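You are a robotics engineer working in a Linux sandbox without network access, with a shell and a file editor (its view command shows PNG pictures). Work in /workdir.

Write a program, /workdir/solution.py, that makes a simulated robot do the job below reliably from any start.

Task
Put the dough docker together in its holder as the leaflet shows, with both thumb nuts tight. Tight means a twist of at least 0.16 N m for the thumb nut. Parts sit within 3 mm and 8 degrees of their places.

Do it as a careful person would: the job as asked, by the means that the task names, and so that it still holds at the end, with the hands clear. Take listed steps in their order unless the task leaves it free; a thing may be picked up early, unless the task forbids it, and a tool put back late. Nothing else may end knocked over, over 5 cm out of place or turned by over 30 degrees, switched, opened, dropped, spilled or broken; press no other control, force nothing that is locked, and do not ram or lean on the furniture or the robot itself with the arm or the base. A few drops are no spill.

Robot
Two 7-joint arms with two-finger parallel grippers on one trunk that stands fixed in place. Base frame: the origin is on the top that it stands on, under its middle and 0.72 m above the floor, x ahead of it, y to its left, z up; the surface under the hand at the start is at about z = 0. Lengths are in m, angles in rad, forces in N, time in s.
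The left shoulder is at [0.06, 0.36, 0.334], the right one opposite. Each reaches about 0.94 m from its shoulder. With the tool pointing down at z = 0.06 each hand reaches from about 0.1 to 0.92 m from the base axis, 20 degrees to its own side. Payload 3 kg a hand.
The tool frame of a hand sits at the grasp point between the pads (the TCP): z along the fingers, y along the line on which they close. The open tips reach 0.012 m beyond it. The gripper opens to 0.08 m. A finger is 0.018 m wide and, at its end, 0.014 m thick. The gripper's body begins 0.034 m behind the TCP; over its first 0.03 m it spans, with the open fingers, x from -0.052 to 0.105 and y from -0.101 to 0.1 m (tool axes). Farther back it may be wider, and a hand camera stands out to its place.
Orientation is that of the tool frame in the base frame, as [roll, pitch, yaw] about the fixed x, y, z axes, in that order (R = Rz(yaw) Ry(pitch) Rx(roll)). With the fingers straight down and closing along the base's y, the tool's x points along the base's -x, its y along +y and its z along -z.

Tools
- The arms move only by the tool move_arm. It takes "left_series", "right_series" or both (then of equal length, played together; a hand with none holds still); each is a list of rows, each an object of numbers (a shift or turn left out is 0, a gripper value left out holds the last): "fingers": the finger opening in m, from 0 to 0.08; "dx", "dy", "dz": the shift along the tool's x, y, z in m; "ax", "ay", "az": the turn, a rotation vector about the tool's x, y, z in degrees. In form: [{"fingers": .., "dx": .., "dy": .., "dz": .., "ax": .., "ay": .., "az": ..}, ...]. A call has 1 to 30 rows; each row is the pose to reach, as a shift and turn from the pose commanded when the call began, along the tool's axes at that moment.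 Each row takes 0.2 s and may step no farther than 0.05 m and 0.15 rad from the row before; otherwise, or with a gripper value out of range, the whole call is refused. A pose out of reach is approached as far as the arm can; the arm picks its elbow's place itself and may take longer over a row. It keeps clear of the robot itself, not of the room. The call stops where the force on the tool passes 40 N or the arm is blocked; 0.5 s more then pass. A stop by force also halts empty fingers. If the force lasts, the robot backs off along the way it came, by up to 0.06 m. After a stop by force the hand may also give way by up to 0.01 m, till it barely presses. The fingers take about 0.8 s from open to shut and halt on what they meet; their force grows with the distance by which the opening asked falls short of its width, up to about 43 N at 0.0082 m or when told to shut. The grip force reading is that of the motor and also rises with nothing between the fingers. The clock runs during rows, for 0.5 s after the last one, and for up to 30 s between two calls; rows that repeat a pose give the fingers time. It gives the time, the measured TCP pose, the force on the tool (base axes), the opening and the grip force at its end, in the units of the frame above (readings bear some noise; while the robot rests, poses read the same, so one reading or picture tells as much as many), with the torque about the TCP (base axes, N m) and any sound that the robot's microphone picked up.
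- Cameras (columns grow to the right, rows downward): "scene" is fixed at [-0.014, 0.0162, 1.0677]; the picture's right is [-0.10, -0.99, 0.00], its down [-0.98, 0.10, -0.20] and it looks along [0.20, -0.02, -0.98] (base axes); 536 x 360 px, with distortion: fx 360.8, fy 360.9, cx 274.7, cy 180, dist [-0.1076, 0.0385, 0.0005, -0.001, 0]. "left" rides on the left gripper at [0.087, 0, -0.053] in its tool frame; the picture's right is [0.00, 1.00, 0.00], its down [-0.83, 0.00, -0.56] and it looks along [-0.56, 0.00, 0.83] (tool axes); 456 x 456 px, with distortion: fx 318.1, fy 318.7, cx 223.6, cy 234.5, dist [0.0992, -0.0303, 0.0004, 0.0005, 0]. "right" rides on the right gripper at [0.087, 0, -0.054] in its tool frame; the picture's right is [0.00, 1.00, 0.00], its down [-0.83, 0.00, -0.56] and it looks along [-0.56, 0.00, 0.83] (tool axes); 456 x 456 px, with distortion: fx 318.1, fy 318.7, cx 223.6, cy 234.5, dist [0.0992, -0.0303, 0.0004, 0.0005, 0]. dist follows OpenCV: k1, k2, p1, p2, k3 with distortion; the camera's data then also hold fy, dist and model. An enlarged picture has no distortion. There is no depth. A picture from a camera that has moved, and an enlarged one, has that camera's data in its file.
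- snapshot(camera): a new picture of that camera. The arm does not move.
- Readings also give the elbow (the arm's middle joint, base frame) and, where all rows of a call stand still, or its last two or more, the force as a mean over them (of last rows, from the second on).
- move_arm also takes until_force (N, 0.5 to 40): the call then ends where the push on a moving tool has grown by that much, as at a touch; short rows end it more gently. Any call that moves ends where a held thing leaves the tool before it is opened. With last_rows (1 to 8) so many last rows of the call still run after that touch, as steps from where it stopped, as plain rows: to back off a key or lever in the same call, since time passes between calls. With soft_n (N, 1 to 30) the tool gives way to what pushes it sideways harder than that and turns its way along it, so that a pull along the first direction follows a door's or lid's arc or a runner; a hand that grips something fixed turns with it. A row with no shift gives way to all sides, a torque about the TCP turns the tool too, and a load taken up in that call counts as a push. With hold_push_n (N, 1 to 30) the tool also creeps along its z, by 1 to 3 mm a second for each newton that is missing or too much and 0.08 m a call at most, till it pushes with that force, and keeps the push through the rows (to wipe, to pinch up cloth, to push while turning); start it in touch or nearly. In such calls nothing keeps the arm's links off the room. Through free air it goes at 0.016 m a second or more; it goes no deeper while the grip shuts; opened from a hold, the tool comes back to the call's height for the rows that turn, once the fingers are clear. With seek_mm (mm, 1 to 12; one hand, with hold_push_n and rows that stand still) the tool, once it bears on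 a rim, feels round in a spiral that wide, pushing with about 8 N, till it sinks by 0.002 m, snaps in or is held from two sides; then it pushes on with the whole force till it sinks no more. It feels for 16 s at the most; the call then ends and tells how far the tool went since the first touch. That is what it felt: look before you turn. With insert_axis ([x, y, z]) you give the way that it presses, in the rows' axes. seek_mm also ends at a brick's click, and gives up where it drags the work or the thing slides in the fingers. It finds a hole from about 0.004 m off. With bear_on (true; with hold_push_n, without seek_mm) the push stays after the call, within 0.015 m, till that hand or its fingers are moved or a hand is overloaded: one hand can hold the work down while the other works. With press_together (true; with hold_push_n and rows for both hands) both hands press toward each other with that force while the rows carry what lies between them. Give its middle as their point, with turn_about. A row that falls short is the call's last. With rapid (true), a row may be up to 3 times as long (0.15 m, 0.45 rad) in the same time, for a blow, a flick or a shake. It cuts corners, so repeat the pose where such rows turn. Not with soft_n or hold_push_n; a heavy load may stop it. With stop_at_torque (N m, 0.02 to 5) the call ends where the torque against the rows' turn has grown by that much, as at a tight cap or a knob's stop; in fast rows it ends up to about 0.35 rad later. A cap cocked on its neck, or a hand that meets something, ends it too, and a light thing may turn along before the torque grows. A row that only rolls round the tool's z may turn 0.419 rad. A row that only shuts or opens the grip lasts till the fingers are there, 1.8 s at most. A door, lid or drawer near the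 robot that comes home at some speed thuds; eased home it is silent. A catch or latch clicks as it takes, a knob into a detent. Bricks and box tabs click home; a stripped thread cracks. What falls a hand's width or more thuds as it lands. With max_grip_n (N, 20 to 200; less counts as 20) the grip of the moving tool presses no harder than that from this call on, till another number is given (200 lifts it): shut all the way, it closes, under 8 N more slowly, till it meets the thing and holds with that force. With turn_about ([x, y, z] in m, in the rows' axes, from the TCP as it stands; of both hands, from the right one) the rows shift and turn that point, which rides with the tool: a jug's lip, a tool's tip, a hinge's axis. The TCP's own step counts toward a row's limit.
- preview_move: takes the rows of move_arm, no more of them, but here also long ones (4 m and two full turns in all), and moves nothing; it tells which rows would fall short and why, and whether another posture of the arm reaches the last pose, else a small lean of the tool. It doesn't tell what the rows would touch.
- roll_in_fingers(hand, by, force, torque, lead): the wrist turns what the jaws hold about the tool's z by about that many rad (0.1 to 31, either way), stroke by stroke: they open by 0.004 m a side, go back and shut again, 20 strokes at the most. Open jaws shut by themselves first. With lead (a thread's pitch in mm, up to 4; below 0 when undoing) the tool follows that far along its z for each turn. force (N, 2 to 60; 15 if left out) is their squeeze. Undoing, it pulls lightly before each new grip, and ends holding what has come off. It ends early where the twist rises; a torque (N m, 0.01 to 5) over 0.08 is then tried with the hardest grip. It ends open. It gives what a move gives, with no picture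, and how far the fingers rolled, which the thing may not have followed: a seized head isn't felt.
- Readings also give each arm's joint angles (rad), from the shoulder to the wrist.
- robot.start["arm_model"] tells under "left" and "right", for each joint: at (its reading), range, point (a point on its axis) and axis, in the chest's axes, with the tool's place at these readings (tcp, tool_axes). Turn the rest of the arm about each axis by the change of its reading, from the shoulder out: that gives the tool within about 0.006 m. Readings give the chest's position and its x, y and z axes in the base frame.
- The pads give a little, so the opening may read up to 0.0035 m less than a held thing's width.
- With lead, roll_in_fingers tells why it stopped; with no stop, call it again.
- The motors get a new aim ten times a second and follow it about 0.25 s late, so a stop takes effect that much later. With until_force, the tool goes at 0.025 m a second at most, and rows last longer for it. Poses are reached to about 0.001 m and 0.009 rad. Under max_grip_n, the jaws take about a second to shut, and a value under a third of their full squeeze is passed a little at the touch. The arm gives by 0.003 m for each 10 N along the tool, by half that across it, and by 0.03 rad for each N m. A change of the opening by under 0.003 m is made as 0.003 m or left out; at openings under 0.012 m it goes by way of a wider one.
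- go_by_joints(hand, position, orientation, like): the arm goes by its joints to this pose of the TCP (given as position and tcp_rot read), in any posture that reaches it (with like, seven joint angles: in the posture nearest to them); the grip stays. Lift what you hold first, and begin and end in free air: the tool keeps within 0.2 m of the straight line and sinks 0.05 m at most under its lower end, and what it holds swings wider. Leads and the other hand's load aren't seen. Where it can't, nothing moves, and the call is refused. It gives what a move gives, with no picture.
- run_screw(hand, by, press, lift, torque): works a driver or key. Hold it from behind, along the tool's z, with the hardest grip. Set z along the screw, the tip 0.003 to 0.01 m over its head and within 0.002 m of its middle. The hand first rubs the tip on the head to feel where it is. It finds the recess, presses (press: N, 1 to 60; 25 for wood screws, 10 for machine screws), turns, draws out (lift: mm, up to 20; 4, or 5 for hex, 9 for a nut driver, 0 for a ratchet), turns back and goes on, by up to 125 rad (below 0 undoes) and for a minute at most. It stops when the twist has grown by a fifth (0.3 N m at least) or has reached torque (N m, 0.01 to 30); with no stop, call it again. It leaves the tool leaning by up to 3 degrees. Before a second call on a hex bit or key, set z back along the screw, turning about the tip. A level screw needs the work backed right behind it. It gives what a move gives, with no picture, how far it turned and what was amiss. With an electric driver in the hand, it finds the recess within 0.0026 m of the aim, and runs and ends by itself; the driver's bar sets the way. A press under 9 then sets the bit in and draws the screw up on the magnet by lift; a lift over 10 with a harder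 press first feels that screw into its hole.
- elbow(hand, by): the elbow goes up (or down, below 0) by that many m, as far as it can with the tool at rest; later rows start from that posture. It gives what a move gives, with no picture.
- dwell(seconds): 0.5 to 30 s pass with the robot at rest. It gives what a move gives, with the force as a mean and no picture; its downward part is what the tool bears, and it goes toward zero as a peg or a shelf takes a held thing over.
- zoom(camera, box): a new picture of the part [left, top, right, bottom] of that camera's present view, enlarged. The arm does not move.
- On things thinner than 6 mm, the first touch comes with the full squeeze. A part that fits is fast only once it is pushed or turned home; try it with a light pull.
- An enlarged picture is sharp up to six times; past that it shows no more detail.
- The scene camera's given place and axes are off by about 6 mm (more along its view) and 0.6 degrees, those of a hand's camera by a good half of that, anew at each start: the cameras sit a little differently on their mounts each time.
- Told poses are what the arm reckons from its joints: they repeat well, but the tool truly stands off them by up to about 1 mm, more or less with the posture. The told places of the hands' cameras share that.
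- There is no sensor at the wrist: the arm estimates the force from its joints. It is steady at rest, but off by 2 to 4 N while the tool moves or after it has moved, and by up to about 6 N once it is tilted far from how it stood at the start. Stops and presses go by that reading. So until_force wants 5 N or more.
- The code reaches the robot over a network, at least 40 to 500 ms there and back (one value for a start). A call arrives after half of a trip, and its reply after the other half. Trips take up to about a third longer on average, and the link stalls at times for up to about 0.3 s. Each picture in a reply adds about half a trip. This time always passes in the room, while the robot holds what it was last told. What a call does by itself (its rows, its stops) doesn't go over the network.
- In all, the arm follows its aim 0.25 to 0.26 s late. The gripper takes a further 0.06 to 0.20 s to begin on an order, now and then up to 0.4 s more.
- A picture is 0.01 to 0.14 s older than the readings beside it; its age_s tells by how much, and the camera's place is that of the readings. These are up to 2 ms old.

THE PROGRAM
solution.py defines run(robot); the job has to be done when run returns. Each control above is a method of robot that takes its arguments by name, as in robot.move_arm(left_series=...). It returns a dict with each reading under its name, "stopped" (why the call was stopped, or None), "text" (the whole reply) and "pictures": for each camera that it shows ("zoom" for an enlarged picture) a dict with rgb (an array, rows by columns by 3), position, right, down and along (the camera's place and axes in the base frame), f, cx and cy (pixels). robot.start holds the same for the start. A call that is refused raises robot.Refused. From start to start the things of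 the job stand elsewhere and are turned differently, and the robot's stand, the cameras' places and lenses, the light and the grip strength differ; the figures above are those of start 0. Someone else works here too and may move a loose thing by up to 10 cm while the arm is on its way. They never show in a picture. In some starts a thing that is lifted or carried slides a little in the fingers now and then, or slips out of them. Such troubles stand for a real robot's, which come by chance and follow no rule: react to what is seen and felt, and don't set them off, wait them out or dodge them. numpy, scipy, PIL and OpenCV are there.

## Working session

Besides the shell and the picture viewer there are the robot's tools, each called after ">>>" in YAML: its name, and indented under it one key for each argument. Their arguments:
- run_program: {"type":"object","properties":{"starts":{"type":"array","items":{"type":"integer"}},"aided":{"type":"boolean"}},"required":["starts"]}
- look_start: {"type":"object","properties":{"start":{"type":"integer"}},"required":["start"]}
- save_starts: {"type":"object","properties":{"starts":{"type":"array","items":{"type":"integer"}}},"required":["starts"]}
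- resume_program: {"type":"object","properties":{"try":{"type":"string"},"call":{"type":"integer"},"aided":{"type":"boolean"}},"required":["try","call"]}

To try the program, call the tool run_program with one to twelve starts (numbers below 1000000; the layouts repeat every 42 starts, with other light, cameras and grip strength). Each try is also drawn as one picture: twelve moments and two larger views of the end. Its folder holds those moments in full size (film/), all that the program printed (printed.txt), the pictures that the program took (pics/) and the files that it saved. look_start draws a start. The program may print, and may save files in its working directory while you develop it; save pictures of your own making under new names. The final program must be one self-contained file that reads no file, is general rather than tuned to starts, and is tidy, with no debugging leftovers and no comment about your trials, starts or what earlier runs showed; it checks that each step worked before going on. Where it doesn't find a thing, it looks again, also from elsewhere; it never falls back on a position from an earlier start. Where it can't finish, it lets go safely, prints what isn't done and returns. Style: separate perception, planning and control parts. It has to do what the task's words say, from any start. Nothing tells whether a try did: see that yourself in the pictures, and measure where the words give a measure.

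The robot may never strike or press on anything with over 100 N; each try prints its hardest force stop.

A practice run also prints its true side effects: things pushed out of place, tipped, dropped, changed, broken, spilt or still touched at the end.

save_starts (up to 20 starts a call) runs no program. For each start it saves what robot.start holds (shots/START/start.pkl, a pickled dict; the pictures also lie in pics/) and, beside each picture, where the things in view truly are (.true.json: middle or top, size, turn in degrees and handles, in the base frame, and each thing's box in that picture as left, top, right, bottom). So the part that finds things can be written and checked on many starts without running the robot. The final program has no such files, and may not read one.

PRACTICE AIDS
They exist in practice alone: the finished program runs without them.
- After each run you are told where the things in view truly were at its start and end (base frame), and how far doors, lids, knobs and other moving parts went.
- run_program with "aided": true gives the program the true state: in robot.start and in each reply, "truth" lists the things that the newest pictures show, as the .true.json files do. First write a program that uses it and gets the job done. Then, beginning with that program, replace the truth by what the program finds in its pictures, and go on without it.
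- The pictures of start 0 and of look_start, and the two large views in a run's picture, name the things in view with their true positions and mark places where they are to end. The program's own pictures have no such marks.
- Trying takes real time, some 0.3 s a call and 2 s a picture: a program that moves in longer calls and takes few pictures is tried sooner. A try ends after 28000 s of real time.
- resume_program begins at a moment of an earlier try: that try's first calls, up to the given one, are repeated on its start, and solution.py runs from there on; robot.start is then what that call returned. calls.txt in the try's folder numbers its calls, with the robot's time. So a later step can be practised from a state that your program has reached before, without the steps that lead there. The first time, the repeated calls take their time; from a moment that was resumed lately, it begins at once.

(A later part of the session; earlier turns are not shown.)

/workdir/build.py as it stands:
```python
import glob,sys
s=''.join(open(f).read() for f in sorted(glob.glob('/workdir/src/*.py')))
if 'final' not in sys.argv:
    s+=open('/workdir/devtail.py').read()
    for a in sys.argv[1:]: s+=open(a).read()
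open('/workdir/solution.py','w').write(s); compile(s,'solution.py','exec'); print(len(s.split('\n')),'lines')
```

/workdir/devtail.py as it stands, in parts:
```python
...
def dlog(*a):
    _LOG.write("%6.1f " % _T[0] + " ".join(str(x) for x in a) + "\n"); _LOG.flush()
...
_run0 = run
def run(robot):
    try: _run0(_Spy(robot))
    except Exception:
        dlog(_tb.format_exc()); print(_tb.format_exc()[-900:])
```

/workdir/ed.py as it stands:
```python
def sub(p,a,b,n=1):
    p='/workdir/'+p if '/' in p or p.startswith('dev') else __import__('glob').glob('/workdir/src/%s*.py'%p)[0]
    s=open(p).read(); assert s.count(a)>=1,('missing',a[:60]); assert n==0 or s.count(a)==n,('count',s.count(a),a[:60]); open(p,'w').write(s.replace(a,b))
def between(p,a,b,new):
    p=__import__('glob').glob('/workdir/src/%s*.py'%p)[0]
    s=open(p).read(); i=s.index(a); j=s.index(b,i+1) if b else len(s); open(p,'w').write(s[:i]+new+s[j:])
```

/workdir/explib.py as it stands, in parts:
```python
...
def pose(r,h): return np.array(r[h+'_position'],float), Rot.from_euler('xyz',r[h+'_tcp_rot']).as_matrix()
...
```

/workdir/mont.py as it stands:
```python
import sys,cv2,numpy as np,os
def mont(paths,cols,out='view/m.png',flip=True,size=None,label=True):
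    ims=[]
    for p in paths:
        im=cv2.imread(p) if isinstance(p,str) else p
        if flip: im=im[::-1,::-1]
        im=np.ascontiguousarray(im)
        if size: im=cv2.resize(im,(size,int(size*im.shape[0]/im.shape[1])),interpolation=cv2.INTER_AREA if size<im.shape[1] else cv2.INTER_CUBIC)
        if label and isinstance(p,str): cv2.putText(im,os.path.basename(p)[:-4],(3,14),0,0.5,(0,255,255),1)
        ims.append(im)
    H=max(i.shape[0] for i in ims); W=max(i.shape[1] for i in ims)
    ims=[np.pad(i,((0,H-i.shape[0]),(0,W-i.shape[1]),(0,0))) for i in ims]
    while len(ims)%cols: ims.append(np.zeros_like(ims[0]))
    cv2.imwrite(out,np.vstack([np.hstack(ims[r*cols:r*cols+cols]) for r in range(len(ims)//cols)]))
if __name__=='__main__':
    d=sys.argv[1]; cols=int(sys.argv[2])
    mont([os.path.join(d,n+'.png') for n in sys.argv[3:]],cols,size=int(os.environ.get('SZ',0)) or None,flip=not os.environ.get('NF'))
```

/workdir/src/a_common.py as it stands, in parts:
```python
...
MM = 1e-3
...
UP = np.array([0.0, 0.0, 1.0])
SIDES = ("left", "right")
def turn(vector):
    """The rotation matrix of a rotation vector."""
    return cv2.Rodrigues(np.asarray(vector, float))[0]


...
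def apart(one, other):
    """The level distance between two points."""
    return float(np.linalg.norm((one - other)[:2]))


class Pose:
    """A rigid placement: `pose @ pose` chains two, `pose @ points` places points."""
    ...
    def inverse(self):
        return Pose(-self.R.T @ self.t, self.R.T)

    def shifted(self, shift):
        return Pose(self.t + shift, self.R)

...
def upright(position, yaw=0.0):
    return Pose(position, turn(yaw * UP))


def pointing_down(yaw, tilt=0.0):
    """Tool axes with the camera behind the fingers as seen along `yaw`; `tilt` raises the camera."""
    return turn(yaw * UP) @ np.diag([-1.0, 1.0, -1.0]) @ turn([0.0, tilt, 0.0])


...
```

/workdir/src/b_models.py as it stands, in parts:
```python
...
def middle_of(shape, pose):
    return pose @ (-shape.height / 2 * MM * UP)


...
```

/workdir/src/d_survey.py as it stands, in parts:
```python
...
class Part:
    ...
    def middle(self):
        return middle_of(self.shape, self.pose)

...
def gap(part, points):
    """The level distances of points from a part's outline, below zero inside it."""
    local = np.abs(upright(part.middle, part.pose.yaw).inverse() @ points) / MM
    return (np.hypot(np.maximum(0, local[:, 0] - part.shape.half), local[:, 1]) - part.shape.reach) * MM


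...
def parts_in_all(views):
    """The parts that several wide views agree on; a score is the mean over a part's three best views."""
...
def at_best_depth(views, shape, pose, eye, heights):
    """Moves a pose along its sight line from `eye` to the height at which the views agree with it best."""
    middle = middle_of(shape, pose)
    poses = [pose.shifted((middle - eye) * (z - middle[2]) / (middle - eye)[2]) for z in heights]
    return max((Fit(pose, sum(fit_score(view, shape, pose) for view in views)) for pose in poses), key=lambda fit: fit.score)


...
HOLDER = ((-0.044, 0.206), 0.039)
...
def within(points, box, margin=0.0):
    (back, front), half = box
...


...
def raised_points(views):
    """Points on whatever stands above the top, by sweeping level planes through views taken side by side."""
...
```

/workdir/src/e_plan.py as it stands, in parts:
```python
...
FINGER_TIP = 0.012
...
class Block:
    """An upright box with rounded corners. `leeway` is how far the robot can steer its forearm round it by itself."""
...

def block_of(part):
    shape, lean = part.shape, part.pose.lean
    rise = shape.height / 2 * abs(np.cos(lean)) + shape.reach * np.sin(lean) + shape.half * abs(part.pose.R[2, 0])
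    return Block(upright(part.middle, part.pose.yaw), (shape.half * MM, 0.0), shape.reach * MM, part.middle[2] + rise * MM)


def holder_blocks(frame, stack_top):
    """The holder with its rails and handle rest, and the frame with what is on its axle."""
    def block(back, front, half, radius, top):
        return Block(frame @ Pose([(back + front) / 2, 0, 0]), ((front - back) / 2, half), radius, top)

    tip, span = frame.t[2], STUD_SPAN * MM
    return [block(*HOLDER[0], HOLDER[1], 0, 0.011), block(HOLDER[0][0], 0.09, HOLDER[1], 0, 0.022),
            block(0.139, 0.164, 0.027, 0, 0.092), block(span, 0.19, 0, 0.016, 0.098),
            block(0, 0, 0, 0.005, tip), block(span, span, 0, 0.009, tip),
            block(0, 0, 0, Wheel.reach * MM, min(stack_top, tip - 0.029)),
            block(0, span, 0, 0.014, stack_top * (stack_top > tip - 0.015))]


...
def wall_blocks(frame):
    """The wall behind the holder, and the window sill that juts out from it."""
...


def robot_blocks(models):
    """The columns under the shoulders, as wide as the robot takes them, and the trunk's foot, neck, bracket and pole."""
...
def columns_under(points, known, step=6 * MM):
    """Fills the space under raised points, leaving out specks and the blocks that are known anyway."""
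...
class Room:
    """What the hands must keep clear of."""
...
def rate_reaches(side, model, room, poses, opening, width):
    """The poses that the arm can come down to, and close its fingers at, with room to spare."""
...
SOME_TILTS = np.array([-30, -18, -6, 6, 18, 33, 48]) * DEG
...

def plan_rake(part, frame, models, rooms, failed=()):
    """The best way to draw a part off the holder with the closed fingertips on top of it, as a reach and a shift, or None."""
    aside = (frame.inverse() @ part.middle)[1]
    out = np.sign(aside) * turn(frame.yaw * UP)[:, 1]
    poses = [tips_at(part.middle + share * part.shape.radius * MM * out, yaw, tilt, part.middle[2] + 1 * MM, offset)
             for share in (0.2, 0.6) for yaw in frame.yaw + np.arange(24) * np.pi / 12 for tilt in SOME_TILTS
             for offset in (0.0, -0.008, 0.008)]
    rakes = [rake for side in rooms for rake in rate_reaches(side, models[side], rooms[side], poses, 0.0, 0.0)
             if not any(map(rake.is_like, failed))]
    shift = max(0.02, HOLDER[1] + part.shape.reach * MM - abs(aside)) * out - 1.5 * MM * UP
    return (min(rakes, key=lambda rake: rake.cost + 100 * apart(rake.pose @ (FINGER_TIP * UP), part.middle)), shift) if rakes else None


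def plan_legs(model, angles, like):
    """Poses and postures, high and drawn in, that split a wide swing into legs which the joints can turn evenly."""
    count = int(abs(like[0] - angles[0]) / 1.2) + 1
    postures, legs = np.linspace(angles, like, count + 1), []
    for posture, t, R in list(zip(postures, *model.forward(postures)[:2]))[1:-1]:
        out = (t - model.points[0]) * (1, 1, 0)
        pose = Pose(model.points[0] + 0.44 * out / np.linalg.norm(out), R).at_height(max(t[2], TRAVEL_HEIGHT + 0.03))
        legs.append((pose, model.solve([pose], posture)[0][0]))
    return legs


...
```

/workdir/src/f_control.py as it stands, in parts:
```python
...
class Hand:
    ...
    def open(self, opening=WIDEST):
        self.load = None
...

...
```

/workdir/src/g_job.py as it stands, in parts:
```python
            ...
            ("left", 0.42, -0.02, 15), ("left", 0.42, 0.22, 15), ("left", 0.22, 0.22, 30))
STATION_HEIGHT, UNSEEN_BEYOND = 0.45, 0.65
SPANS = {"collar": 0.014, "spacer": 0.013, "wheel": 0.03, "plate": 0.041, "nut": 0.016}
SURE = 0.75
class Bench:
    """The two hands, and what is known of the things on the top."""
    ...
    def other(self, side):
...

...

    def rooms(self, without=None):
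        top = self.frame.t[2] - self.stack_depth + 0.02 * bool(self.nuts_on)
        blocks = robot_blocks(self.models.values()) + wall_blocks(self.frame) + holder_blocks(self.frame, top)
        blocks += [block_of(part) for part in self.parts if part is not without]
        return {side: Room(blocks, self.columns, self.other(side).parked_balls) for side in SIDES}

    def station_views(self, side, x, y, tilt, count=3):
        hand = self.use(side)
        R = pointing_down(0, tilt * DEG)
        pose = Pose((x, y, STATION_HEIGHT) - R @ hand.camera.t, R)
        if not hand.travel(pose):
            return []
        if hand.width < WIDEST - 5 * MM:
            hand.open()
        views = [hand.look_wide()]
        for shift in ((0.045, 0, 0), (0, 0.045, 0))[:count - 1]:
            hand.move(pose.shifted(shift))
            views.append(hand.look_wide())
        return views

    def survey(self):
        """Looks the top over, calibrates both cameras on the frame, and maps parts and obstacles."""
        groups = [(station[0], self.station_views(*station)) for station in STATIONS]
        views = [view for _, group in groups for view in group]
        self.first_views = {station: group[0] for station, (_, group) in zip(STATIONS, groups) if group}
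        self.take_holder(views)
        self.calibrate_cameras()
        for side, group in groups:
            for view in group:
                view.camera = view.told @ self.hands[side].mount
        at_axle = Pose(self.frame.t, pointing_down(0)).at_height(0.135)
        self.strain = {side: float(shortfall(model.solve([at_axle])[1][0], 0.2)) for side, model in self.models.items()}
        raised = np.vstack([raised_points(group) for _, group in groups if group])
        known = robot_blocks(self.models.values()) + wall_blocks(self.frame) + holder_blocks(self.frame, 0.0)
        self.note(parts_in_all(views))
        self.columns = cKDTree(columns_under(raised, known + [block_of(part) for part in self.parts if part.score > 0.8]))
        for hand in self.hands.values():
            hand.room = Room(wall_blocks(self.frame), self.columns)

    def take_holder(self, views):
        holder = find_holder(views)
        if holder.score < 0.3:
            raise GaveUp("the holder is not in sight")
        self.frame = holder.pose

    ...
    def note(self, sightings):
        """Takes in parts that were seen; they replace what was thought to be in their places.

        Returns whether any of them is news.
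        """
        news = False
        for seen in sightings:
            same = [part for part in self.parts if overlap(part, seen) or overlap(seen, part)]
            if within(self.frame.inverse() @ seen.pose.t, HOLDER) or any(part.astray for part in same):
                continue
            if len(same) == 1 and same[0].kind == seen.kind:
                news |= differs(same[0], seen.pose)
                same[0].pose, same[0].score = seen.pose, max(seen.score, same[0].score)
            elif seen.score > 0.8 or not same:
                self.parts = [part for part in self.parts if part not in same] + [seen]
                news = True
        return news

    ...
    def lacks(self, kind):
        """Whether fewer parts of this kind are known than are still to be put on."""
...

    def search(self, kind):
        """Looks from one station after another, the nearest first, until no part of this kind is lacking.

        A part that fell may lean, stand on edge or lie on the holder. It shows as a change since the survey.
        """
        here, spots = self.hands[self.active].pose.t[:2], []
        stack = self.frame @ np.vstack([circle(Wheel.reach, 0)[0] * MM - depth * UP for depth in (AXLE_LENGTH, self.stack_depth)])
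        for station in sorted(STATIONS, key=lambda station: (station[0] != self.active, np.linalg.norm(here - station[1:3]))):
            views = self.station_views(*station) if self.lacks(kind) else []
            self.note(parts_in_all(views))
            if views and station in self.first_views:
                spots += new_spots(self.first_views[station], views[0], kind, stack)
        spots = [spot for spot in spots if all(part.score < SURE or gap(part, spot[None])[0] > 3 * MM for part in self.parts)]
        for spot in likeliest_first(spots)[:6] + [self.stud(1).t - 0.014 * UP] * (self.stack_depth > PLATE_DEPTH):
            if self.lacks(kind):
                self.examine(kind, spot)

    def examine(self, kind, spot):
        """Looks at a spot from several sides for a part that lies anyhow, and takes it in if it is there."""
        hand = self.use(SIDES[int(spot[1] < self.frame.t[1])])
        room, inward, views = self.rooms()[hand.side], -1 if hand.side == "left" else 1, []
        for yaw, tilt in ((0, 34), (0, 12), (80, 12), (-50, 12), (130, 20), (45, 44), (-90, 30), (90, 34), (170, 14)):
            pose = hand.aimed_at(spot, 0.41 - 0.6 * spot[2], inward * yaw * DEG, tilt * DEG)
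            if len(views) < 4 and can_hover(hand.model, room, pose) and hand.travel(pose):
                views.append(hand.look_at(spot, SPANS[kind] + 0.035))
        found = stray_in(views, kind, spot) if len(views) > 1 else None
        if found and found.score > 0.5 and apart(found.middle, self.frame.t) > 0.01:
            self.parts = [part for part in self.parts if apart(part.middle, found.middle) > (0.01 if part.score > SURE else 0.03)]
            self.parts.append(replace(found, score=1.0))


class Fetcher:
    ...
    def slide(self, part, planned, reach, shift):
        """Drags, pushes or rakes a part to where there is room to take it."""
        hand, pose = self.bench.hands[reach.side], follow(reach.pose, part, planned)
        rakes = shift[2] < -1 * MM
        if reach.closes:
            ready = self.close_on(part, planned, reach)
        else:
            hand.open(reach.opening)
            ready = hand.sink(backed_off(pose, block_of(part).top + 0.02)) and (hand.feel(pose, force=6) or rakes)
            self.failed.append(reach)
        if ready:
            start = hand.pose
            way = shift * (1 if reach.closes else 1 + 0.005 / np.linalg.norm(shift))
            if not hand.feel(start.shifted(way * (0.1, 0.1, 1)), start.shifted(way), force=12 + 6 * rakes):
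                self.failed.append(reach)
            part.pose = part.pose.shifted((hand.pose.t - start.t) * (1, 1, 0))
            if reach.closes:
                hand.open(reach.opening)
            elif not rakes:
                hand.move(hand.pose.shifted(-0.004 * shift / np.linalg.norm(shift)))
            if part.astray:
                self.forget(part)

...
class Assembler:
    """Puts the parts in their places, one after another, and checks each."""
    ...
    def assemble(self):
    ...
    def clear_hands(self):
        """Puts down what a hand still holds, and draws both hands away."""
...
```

```bash
cd /workdir && cat t11.py && cat devtail.py | head -80 && sed -n 1,94p src/a_common.py && grep -n "def middle_of" -A14 src/b_models.py
```

```text
from dev import *
import time
run='027_start7'
cases=[('wheel',(0.444,-0.104,0.01),(163,172,179)),('nut',(0.302,-0.362,0.013),(164,168)),('collar',(0.344,0.001,0.026),(167,171,178,182,185)),('spacer',(0.269,0.193,0.01),(173,186))]
ims=[]
for kind,c,ns in cases:
    V=[loadv(run,n) for n in ns]
    t=time.time(); p=stray_in(V,kind,np.array(c)*(1,1,0)+(0.005,-0.005,0.012))
    print(kind,'%.2f'%p.score,np.round(middle_of(p.shape,p.pose)-c,4),'lean %.0f'%(p.pose.lean/DEG),np.round(p.pose.R[:,2],2),'%.1fs'%(time.time()-t),[round(fit_score(v,p.shape,p.pose),2) for v in V])
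    ims+=[cv2.resize(overlay(v,p.shape,p.pose),(330,330)) for v in V]
    for other in SHAPES:
        if other!=kind:
            q=stray_in(V,other,np.array(c)*(1,1,0)+(0.005,-0.005,0.012)); print('    as',other,'%.2f'%q.score)
cv2.imwrite('view/m.png',np.vstack([np.hstack(ims[i:i+4]) for i in (0,4,8)]))


# ---------------- development logging (not part of the final program) ----------------
import pickle as _pk, time as _tm, os as _os, traceback as _tb
_LOG = open("dev.log", "w"); _N = [0]; _T = [0.0]; _TRUTH = [None]
def dlog(*a):
    _LOG.write("%6.1f " % _T[0] + " ".join(str(x) for x in a) + "\n"); _LOG.flush()
def _p(pose): return "%s y%.1f l%.1f" % (np.round(pose.t * 1e3, 1).tolist(), pose.yaw / DEG, pose.lean / DEG)
def _tp(pose): return "%s h%.1f t%.1f" % (np.round(pose.t * 1e3, 1).tolist(), heading(pose) / DEG, tilt_of(pose) / DEG)
class _Spy:
    def __init__(s, robot): s._r = robot; s.start = robot.start; s.Refused = robot.Refused; s.calls = 0
    def __getattr__(s, name):
        f = getattr(s._r, name)
        def call(**kw):
            s.calls += 1
            try: r = f(**kw)
            except s.Refused as e:
                dlog("#%d" % s.calls, name, "REFUSED", str(e)[:200]); raise
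            _T[0] = r.get("time_s", _T[0]); _TRUTH[0] = r.get("truth", _TRUTH[0])
            if name not in ("zoom", "snapshot"):
                h = kw.get("hand") or ("left" if "left_series" in kw else "right")
                P = Pose(r[h + "_position"], Rotation.from_euler("xyz", r[h + "_tcp_rot"]).as_matrix())
                extra = [l for l in r["text"].split("\n") if l and not l.startswith(("left", "right", "chest", "time"))]
                dlog("#%d" % s.calls, name[:4], h[0], _tp(P), "w%.1f" % (1e3 * r[h + "_grip_width"]), "F", r[h + "_wrist_force"], "Mz", r[h + "_moment"][2],
                     "q", np.round(r[h + "_joint angles"], 2).tolist(), {k: v for k, v in kw.items() if k in ("until_force", "stop_at_torque")} or "", r.get("stopped") or "", " ".join(extra)[:160])
            return r
        return call
_zoom0 = Hand.zoom
def _zoom(self, box):
    reply = self.robot.zoom(camera=self.side, box=[int(e) for e in box]); pic = reply["pictures"]["zoom"]
    v = View(pic, self.mount); v.n = self.robot.calls
    _os.makedirs("v", exist_ok=True)
    _pk.dump(dict(pic=dict(pic), mount=(self.mount.t, self.mount.R), tool=(self.pose.t, self.pose.R), truth=reply.get("truth")), open("v/%04d.pkl" % v.n, "wb"))
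    return v
Hand.zoom = _zoom
_locate0 = locate
def locate(view, shape, guesses, radius, spread, tries=3):
    fit = _locate0(view, shape, guesses, radius, spread, tries)
    name = [k for k, v in SHAPES.items() if v is shape] or [type(shape).__name__]
    g = guesses[len(guesses) // 2]
    if view.size[0] < 300 or spread[:3] == (0.002, 0.002, 0.001): return fit
    dlog("#%d" % view.n, "fit", name[0], "%.2f" % fit.score, _p(fit.pose), "d", np.round((fit.pose.t - g.t) * 1e3, 1).tolist())
    if fit.score > getattr(view, "best", -2):
        view.best = fit.score
        im = np.ascontiguousarray((np.clip(view.image ** 2 - 0.01, 0, 1) * 255).astype(np.uint8)[:, :, ::-1])
        for p in outline(view, shape, fit.pose)[1]:
            cv2.circle(im, tuple(np.round(np.clip(p, -999, 999) * 16).astype(int).tolist()), 12, (0, 255, 0), -1, cv2.LINE_AA, 4)
        cv2.imwrite("v/%04d.jpg" % view.n, im)
    return fit
def _trace(cls, name, show=lambda *a: ""):
    f = getattr(cls, name)
    def g(self, *a, **k):
        dlog(">>", name, [x for x in a if isinstance(x, (str, int, float))])
        r = f(self, *a, **k)
        dlog("<<", name, show(self, r, *a))
        return r
    setattr(cls, name, g)
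def _dump(s):
    _pk.dump(dict(frame=(s.frame.t, s.frame.R), columns=s.columns.data, parts=[(p.kind, p.pose.t, p.pose.R, p.score) for p in s.parts]), open("bench.pkl", "wb")); return ""
_trace(Bench, "survey", lambda s, r: _dump(s) + "\n" + "\n".join("   %s %.2f %s" % (p.kind, p.score, _p(p.pose)) for p in s.parts))
_trace(Bench, "calibrate_camera", lambda s, r, h: "" if r is None else "%s %s %s frame %s" % (h.side, np.round(h.mount.t * 1e3, 2), np.round(turn_vector(h.mount.R) / DEG, 2), _p(s.frame)))
_trace(Bench, "search")
_stray0 = stray_in
def stray_in(views, kind, spot):
    p = _stray0(views, kind, spot)
    near = [t for t in (_TRUTH[0] or []) if "centre" in t and np.linalg.norm(np.array(t["centre"]) - p.middle) < 0.035]
    dlog("STRAY", kind, [v.n for v in views], "spot", np.round(spot, 3).tolist(), "-> %.2f" % p.score, np.round(p.middle, 3).tolist(), "lean %.0f" % (p.pose.lean / DEG), "truth", [(t["name"][-6:], t["centre"], t.get("tilt")) for t in near])
    ims = []
    for v in views:
        im = np.ascontiguousarray((np.clip(v.image ** 2 - 0.01, 0, 1) * 255).astype(np.uint8)[:, :, ::-1])
        for q in outline(v, p.shape, p.pose)[1]: cv2.circle(im, tuple(np.round(np.clip(q, -999, 999) * 16).astype(int).tolist()), 12, (0, 255, 0), -1, cv2.LINE_AA, 4)
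        ims.append(im)
    cv2.imwrite("v/s%04d.jpg" % views[0].n, np.hstack(ims))
    return p
_trace(Fetcher, "best_way", lambda s, r, p: "%s%s %s -> %s %s" % (p.kind, " ASTRAY" * bool(p.astray), _p(p.pose), r[0] and "%s %s o%.0f w%.0f cost %.2f" % (r[0].side, _tp(r[0].pose), r[0].opening * 1e3, r[0].width * 1e3, r[0].cost), r[1]))
_trace(Fetcher, "slide"); _trace(Fetcher, "put_down"); _trace(Bench, "recover_frame")
_trace(Assembler, "lower", lambda s, r, h, *a: "%s trim %s" % (r, np.round(s.trim[h.side] * 1e3, 1))); _trace(Assembler, "stagger"); _trace(Assembler, "put_on"); _trace(Assembler, "tighten", lambda s, r, h, n, seat: "%.2f seat %.1f" % (r, seat.t[2] * 1e3))
_trace(Assembler, "measure_held", lambda s, r, *a: "%s %s" % (np.round(s.held.t * 1e3, 1), np.round(s.held.R[:, 2], 3)))
_twist0 = Hand.let_go_twist
def _twist(self, o):
"""Puts the dough docker together in its holder and tightens its two thumb nuts.

The file has four parts: perception (what the hand cameras show), planning (which hand goes
where, clear of what), control (the calls to the robot) and the job itself.
Lengths are in metres and angles in radians unless a name or a comment says otherwise.
"""
from copy import copy
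from dataclasses import dataclass, replace
from functools import cached_property

import cv2
import numpy as np
from scipy.optimize import least_squares
from scipy.spatial import cKDTree
from scipy.spatial.transform import Rotation

MM = 1e-3
DEG = np.pi / 180
UP = np.array([0.0, 0.0, 1.0])
SIDES = ("left", "right")


def turn(vector):
    """The rotation matrix of a rotation vector."""
    return cv2.Rodrigues(np.asarray(vector, float))[0]


def turn_vector(matrix):
    return Rotation.from_matrix(matrix).as_rotvec()


def wrap(angle, period=2 * np.pi):
    return (angle + period / 2) % period - period / 2


def apart(one, other):
    """The level distance between two points."""
    return float(np.linalg.norm((one - other)[:2]))


class Pose:
    """A rigid placement: `pose @ pose` chains two, `pose @ points` places points."""

    def __init__(self, t=(0.0, 0.0, 0.0), R=None):
        self.t = np.array(t, float)
        self.R = np.eye(3) if R is None else np.array(R, float)

    def __matmul__(self, other):
        if isinstance(other, Pose):
            return Pose(self @ other.t, self.R @ other.R)
        return np.asarray(other, float) @ self.R.T + self.t

    def inverse(self):
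        return Pose(-self.R.T @ self.t, self.R.T)

    def shifted(self, shift):
        return Pose(self.t + shift, self.R)

    def at_height(self, z):
        return Pose([self.t[0], self.t[1], z], self.R)

    def turned(self, vector, about=None):
        """Turned by a rotation vector of the outer frame, about a point (or its own origin)."""
        about = self.t if about is None else about
        rotation = turn(vector)
        return Pose(about + rotation @ (self.t - about), rotation @ self.R)

    @property
    def yaw(self):
        return float(np.arctan2(self.R[1, 0], self.R[0, 0]))

    @property
    def lean(self):
        """The angle between its z axis and the vertical."""
        return float(np.arccos(np.clip(self.R[2, 2], -1, 1)))


def upright(position, yaw=0.0):
    return Pose(position, turn(yaw * UP))


def pointing_down(yaw, tilt=0.0):
    """Tool axes with the camera behind the fingers as seen along `yaw`; `tilt` raises the camera."""
    return turn(yaw * UP) @ np.diag([-1.0, 1.0, -1.0]) @ turn([0.0, tilt, 0.0])


def heading(tool):
    """The yaw of a tool pose, as `pointing_down` counts it."""
    return float(np.arctan2(-tool.R[0, 1], tool.R[1, 1]))


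def tilt_of(tool):
    """The tilt of a tool pose, as `pointing_down` counts it."""
    return float(np.arctan2(tool.R[2, 0], -tool.R[2, 2]))
201:def middle_of(shape, pose):
202-    return pose @ (-shape.height / 2 * MM * UP)
203-
204-
205-def placed(shape, middle, R):
206-    """The pose of a part that has its middle at this point."""
207-    return Pose(middle + R[:, 2] * shape.height / 2 * MM, R)
208-
209-
210-def turned_over(shape, pose):
211-    return placed(shape, middle_of(shape, pose), pose.R * (1, -1, -1))
```

```bash
cd /workdir && python3 - <<'E'
import json,glob,numpy as np
out=[]
for s in range(42):
    fs=glob.glob(f'shots/{s}/pics/*scene*.true.json')
    if not fs: continue
    d=json.load(open(fs[0]))
    if s==0: print(str(d)[:400])
    things=d if isinstance(d,list) else d.get('things',d)
    best=9
    for t in things:
        n=t.get('name','')
        if any(k in n for k in('collar','spacer','wheel','plate','nut')):
            p=np.array(t.get('middle',t.get('top')))[:2]
            best=min(best,np.hypot(p[0]-0.06,abs(p[1])-0.36))
    out.append((s,round(best,3)))
print(out)
E
```

```text
{'time_s': 0.0, 'things': [{'name': 'brass collar', 'centre': [0.154, 0.058, 0.005], 'size': [0.025, 0.025, 0.009], 'yaw': 38.0, 'tilt': 0, 'foot_top_z': [0.0, 0.009], 'box': [253, 188, 261, 196]}, {'name': 'pin wheel', 'centre': [0.239, 0.174, 0.005], 'size': [0.058, 0.058, 0.009], 'yaw': 106.0, 'tilt': 0, 'foot_top_z': [0.0, 0.009], 'box': [207, 159, 225, 177]}, {'name': 'red spacer', 'centre': Traceback (most recent call last):
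  File "<stdin>", line 13, in <module>
IndexError: too many indices for array: array is 0-dimensional, but 1 were indexed
```

```bash
cd /workdir && python3 - <<'E'
import json,glob,numpy as np
out=[]
for s in range(42):
    fs=glob.glob(f'shots/{s}/pics/*scene*.true.json')
    if not fs: continue
    d=json.load(open(fs[0]))
    best=9;bx=9;far=0
    for t in d['things']:
        n=t.get('name','')
        if any(k in n for k in('collar','spacer','wheel','plate','nut')) and 'centre' in t:
            p=np.array(t['centre'])[:2]
            best=min(best,np.hypot(p[0]-0.06,abs(p[1])-0.36)); bx=min(bx,p[0]); far=max(far,abs(p[1]))
    out.append((s,round(best,3),round(bx,3),round(far,3)))
print(*out)
E
```

```text
(0, np.float64(0.139), np.float64(0.094), np.float64(0.338)) (1, np.float64(0.136), np.float64(0.142), np.float64(0.33)) (2, np.float64(0.186), np.float64(0.107), np.float64(0.326)) (3, np.float64(0.16), np.float64(0.065), np.float64(0.273)) (4, np.float64(0.218), np.float64(0.166), np.float64(0.263)) (5, np.float64(0.173), np.float64(0.165), np.float64(0.264)) (6, np.float64(0.131), np.float64(0.136), np.float64(0.306)) (7, np.float64(0.179), np.float64(0.062), np.float64(0.327)) (8, np.float64(0.164), np.float64(0.135), np.float64(0.297)) (9, np.float64(0.159), np.float64(0.085), np.float64(0.256)) (10, np.float64(0.152), np.float64(0.066), np.float64(0.291)) (11, np.float64(0.172), np.float64(0.159), np.float64(0.347)) (12, np.float64(0.149), np.float64(0.146), np.float64(0.342)) (13, np.float64(0.223), np.float64(0.165), np.float64(0.299)) (14, np.float64(0.196), np.float64(0.18), np.float64(0.356)) (15, np.float64(0.149), np.float64(0.173), np.float64(0.468)) (16, np.float64(0.134), np.float64(0.077), np.float64(0.331)) (17, np.float64(0.195), np.float64(0.065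), np.float64(0.298)) (18, np.float64(0.202), np.float64(0.088), np.float64(0.299)) (19, np.float64(0.181), np.float64(0.063), np.float64(0.289)) (20, np.float64(0.174), np.float64(0.014), np.float64(0.352)) (21, np.float64(0.149), np.float64(0.011), np.float64(0.239)) (22, np.float64(0.152), np.float64(0.122), np.float64(0.296)) (23, np.float64(0.167), np.float64(0.148), np.float64(0.357)) (24, np.float64(0.191), np.float64(0.157), np.float64(0.336)) (25, np.float64(0.19), np.float64(0.086), np.float64(0.331)) (26, np.float64(0.172), np.float64(0.142), np.float64(0.305)) (27, np.float64(0.162), np.float64(0.136), np.float64(0.373)) (28, np.float64(0.156), np.float64(0.127), np.float64(0.287)) (29, np.float64(0.184), np.float64(0.17), np.float64(0.332)) (30, np.float64(0.184), np.float64(0.087), np.float64(0.331)) (31, np.float64(0.167), np.float64(0.122), np.float64(0.28)) (32, np.float64(0.236), np.float64(0.234), np.float64(0.383)) (33, np.float64(0.199), np.float64(0.138), np.float64(0.364)) (34, np.float64(0.117), np.float64(0.147), np.float64(0.332)) (35, np.float64(0.18), np.float64(0.065), np.float64(0.266)) (36, np.float64(0.169), np.float64(0.125), np.float64(0.329)) (37, np.float64(0.168), np.float64(0.154), np.float64(0.348)) (38, np.float64(0.197), np.float64(0.142), np.float64(0.385)) (39, np.float64(0.192), np.float64(0.145), np.float64(0.31)) (40, np.float64(0.239), np.float64(0.169), np.float64(0.292)) (41, np.float64(0.142), np.float64(0.13), np.float64(0.374))
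```

```bash
cd /workdir && cp -r src src_bak_0300 && python3 - <<'E'
from ed import *
# --- rake
between('e','def plan_rake','def plan_legs','''def plan_rake(part, frame, models, rooms, failed=()):
    """The best way to draw a part off the holder with the closed fingertips on top of it, as a reach and a shift, or None."""
    def edge_on(point, yaw, tilt):
        R = pointing_down(yaw, tilt)
        return Pose(point - R @ (-0.009 * np.sign(tilt), 0, FINGER_TIP), R)

    aside = (frame.inverse() @ part.middle)[1]
    out = np.sign(aside) * turn(frame.yaw * UP)[:, 1]
    shift = max(0.02, HOLDER[1] + part.shape.reach * MM - abs(aside)) * out - 3 * MM * UP
    for share in (0.0, 0.4, 0.7):
        point = part.middle + share * part.shape.radius * MM * out + 1 * MM * UP
        poses = [edge_on(point, yaw, tilt).shifted(offset * turn(yaw * UP)[:, 1]) for tilt in SOME_TILTS
                 for yaw in frame.yaw + np.arange(24) * np.pi / 12 for offset in (0.0, -0.007, 0.007)]
        rakes = [rake for side in rooms for rake in rate_reaches(side, models[side], rooms[side], poses, 0.0, 0.0)
                 if not any(map(rake.is_like, failed))]
        if rakes:
            return min(rakes, key=lambda rake: rake.cost + 100 * apart(rake.pose @ (FINGER_TIP * UP), point)), shift
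    return None


''')
sub('g','force=12 + 6 * rakes','force=25 if rakes else 12')
# --- resting height
sub('b','def placed(shape, middle, R):','''def half_rise(shape, pose):
    """How far a part at this pose reaches above and below its middle."""
    return (shape.height / 2 * abs(pose.R[2, 2]) + shape.reach * np.sin(pose.lean) + shape.half * abs(pose.R[2, 0])) * MM


def placed(shape, middle, R):''')
between('e','def block_of(part):','def holder_blocks','''def block_of(part):
    shape, top = part.shape, part.middle[2] + half_rise(part.shape, part.pose)
    return Block(upright(part.middle, part.pose.yaw), (shape.half * MM, 0.0), shape.reach * MM, top)


''')
sub('d','''    middle = middle_of(shape, pose)
    poses = [pose.shifted((middle - eye) * (z - middle[2]) / (middle - eye)[2]) for z in heights]
''','''    middle, heights = middle_of(shape, pose), np.unique(np.maximum(heights, half_rise(shape, pose) - 2 * MM))
    poses = [pose.shifted((middle - eye) * (z - middle[2]) / (middle - eye)[2]) for z in heights]
''')
# --- outer stations, obstacle mapping, feet
sub('g','STATION_HEIGHT, UNSEEN_BEYOND','''OUTER_STATIONS = (("right", 0.28, -0.58, 30), ("left", 0.28, 0.56, 30))
STATION_HEIGHT, UNSEEN_BEYOND''')
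between('g','    def rooms(self','    def station_views','''    def blocks(self, parts):
        top = self.frame.t[2] - self.stack_depth + 0.02 * bool(self.nuts_on)
        fixed = robot_blocks(self.models.values()) + wall_blocks(self.frame) + holder_blocks(self.frame, top)
        return fixed + [block_of(part) for part in parts]

    def rooms(self, without=None):
        blocks = self.blocks(part for part in self.parts if part is not without)
        return {side: Room(blocks, self.columns, self.other(side).parked_balls) for side in SIDES}

    def under_shoulder(self, point):
        return any(apart(point, model.points[0]) < 0.095 for model in self.models.values())

''')
between('g','        raised = np.vstack([raised_points(group)','    def take_holder','''        self.take_in([group for _, group in groups])

    def take_in(self, groups):
        """Adds the parts and the obstacles that the views from some stations show."""
        self.note(parts_in_all([view for group in groups for view in group]))
        raised = np.vstack([np.zeros((0, 3)), *(raised_points(group) for group in groups if group)])
        known = self.blocks(part for part in self.parts if part.score > 0.8)
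        self.columns = cKDTree(np.vstack([self.columns.data, columns_under(raised, known)]))
        for hand in self.hands.values():
            hand.room = Room(wall_blocks(self.frame), self.columns)

''')
sub('g','''            if within(self.frame.inverse() @ seen.pose.t, HOLDER) or any(part.astray for part in same):
''','''            if (within(self.frame.inverse() @ seen.pose.t, HOLDER) or self.under_shoulder(seen.pose.t)
                    or any(part.astray for part in same)):
''')
sub('g','''        spots = [spot for spot in spots if all(part.score < SURE or gap(part, spot[None])[0] > 3 * MM for part in self.parts)]
''','''        spots = [spot for spot in spots if not self.under_shoulder(spot)
                 and all(part.score < SURE or gap(part, spot[None])[0] > 3 * MM for part in self.parts)]
''')
sub('g','''                self.examine(kind, spot)

''','''                self.examine(kind, spot)
        for station in OUTER_STATIONS:
            if self.lacks(kind):
                self.take_in([self.station_views(*station)])

''')
sub('g','found.score > 0.5 and','found.score > (0.5 if kind == "nut" else 0.58) and')
between('g','def run(robot)',None,'''def run(robot):
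    bench = Bench(robot)
    assembler = Assembler(bench)
    try:
        bench.survey()
        assembler.assemble()
    except Exception as trouble:
        print(f"Not done, because {trouble}. Still to do: {', '.join(bench.to_do)}.")
    try:
        assembler.clear_hands()
    except robot.Refused as trouble:
        print(f"Not done: the hands could not be drawn away, because {trouble}.")
''')
E
grep -n "columns_under" -A8 src/e_plan.py | head -12; sed -n 80,140p devtail.py; python3 build.py && python3 t11.py 2>&1 | tail -20
```

```text
157:def columns_under(points, known, step=6 * MM):
158-    """Fills the space under raised points, leaving out specks and the blocks that are known anyway."""
159-    points = points[np.min([block.distance(points) for block in known], axis=0) > 0.02]
160-    cells, counts = np.unique(np.round(points / step), axis=0, return_counts=True)
161-    tree = cKDTree(cells)
162-    cells = cells[np.array([counts[near].sum() for near in tree.query_ball_point(cells, 2.5)]) >= 45]
163-    filled = [cell - (0, 0, drop) for cell in cells for drop in range(int(cell[2]))]
164-    return np.unique(np.reshape(filled + [(0, 0, -1000)], (-1, 3)), axis=0) * step
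165-
def _twist(self, o):
    t = _twist0(self, o); dlog("twist %.2f" % t); return t
Hand.let_go_twist = _twist
_note0 = Bench.note
def _note(self, seen):
    old = list(self.parts); r = _note0(self, seen)
    if r and old: dlog("news", [(p.kind, round(p.score, 2), _p(p.pose)) for p in self.parts if p not in old], "gone", [(p.kind, _p(p.pose)) for p in old if p not in self.parts])
    return r
Bench.note = _note
_swing0 = Hand.swing
def _swing(self, pose, like, halvings=2):
    t = self.model.forward(np.linspace(self.angles, like, 21))[0]; d = t[-1] - t[0]
    off = np.linalg.norm((t - t[0]) - np.outer(np.clip((t - t[0]) @ d / max(d @ d, 1e-9), 0, 1), d), axis=1).max(); sink = min(t[0, 2], t[-1, 2]) - t[:, 2].min()
    if off > 0.17 or sink > 0.04: dlog("WIDE swing off %.2f sink %.3f" % (off, sink))
    r = _swing0(self, pose, like, halvings)
    if r and np.abs(self.angles - like).max() > 0.5: dlog("OTHER posture", np.round(like, 2).tolist())
    return r
Hand.swing = _swing
_run0 = run
def run(robot):
    try: _run0(_Spy(robot))
    except Exception:
        dlog(_tb.format_exc()); print(_tb.format_exc()[-900:])
2245 lines
wheel 0.81 [-0.     -0.0016  0.0024] lean 18 [0.27 0.15 0.95] 6.2s [0.75, 0.49, 0.82]
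    as collar 0.49
    as spacer 0.46
    as plate 0.36
    as nut 0.42
nut 0.54 [-0.0009 -0.0012 -0.0006] lean 90 [ 0.51  0.86 -0.  ] 4.3s [0.54, 0.48]
    as collar 0.31
    as spacer 0.35
    as wheel 0.20
    as plate 0.26
collar 0.87 [ 0.0005 -0.0017  0.0016] lean 1 [0.01 0.   1.  ] 7.3s [0.11, 0.35, 0.62, 0.87, 0.34]
    as spacer 0.53
    as wheel 0.42
    as plate 0.56
    as nut 0.66
spacer 0.75 [-0.0003 -0.0003  0.0023] lean 90 [-0.51  0.86  0.  ] 2.8s [0.77, 0.74]
    as collar 0.46
    as wheel 0.18
    as plate 0.26
    as nut 0.47
```

```bash
cd /workdir && cat >> devtail.py <<'E'
def _tbk(cls, name):
    f = getattr(cls, name)
    def g(self, *a, **k):
        try: return f(self, *a, **k)
        except GaveUp: raise
        except Exception:
            dlog(_tb.format_exc()); print(_tb.format_exc()[-900:]); raise
    setattr(cls, name, g)
_tbk(Bench, "survey"); _tbk(Assembler, "assemble")
E
python3 build.py && python3 - <<'E'
from dev import *
k=[Block(Pose(),(0,0),0.01,0.1)]
print(columns_under(np.zeros((0,3)),k))
print(columns_under(np.array([[0,0,0.05]]),k))
print(columns_under(np.array([[0.3,0,0.05]]),k))
E
cat t14.py
```

```text
2254 lines
[[ 0.  0. -6.]]
[[ 0.  0. -6.]]
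[[ 0.  0. -6.]]
from t6 import *
import time
def rs(g): return g and (g.side,np.round(g.pose.t*1e3).tolist(),round(heading(g.pose)/DEG),round(tilt_of(g.pose)/DEG),round(float(g.cost),1))
def edge(y): return turn(y*DEG*UP)@turn([0,np.pi/2,0])
for run,s,kind,m,R,depth in (('028_start9',9,'collar',(0.278,-0.014,0.026),np.eye(3),0.1445),('028_start13',13,'collar',(0.339,0.013,0.0125),edge(62),0.1445),('028_start13',13,'spacer',(0.395,0.104,0.015),np.eye(3),0.05),
      ('028_start19',19,'spacer',(0.316,0.091,0.026),np.eye(3),0.07),('028_start19',19,'wheel',(0.36,0.1,0.026),np.eye(3),0.07),('028_start19',19,'spacer',(0.332,0.07,0.15),np.eye(3),0.07),('028_start19',19,'nut',(0.3,-0.05,0.008),np.diag([1.,-1,-1]),0.01),('028_start19',19,'nut',(0.3,-0.05,0.013),edge(10),0.01),('028_start19',19,'wheel',(0.3,0.02,0.027),turn([-1.1,0,0]),0.07),('028_start19',19,'plate',(0.4,0.01,0.012),turn([0,0,1.3])@turn([0,-0.2,0]),0.02)):
    b=rebuild(run,s); b.stack_depth=depth; p=Part(kind,placed(SHAPES[kind],np.array(m),R),1.0); b.parts=[q for q in b.parts if apart(q.middle,p.middle)>0.07]
    t=time.time(); rooms=b.rooms(p); G=sorted(plan_grasps(p,b.models,rooms),key=lambda g:g.cost)
    print(kind,np.round(b.frame.inverse()@p.middle,3),len(G),G and (rs(G[0]),round(hold_on(p,G[0].pose),2),np.round(G[0].pose.inverse()@p.middle*1e3),np.round(np.array(righting(p.shape,G[0].pose.inverse()@p.pose))/DEG)),'%.1fs'%(time.time()-t))
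    t=time.time(); r=plan_rake(p,b.frame,b.models,rooms); print('    rake',r and (rs(r[0]),r[1].round(3)),'%.1fs'%(time.time()-t))
```

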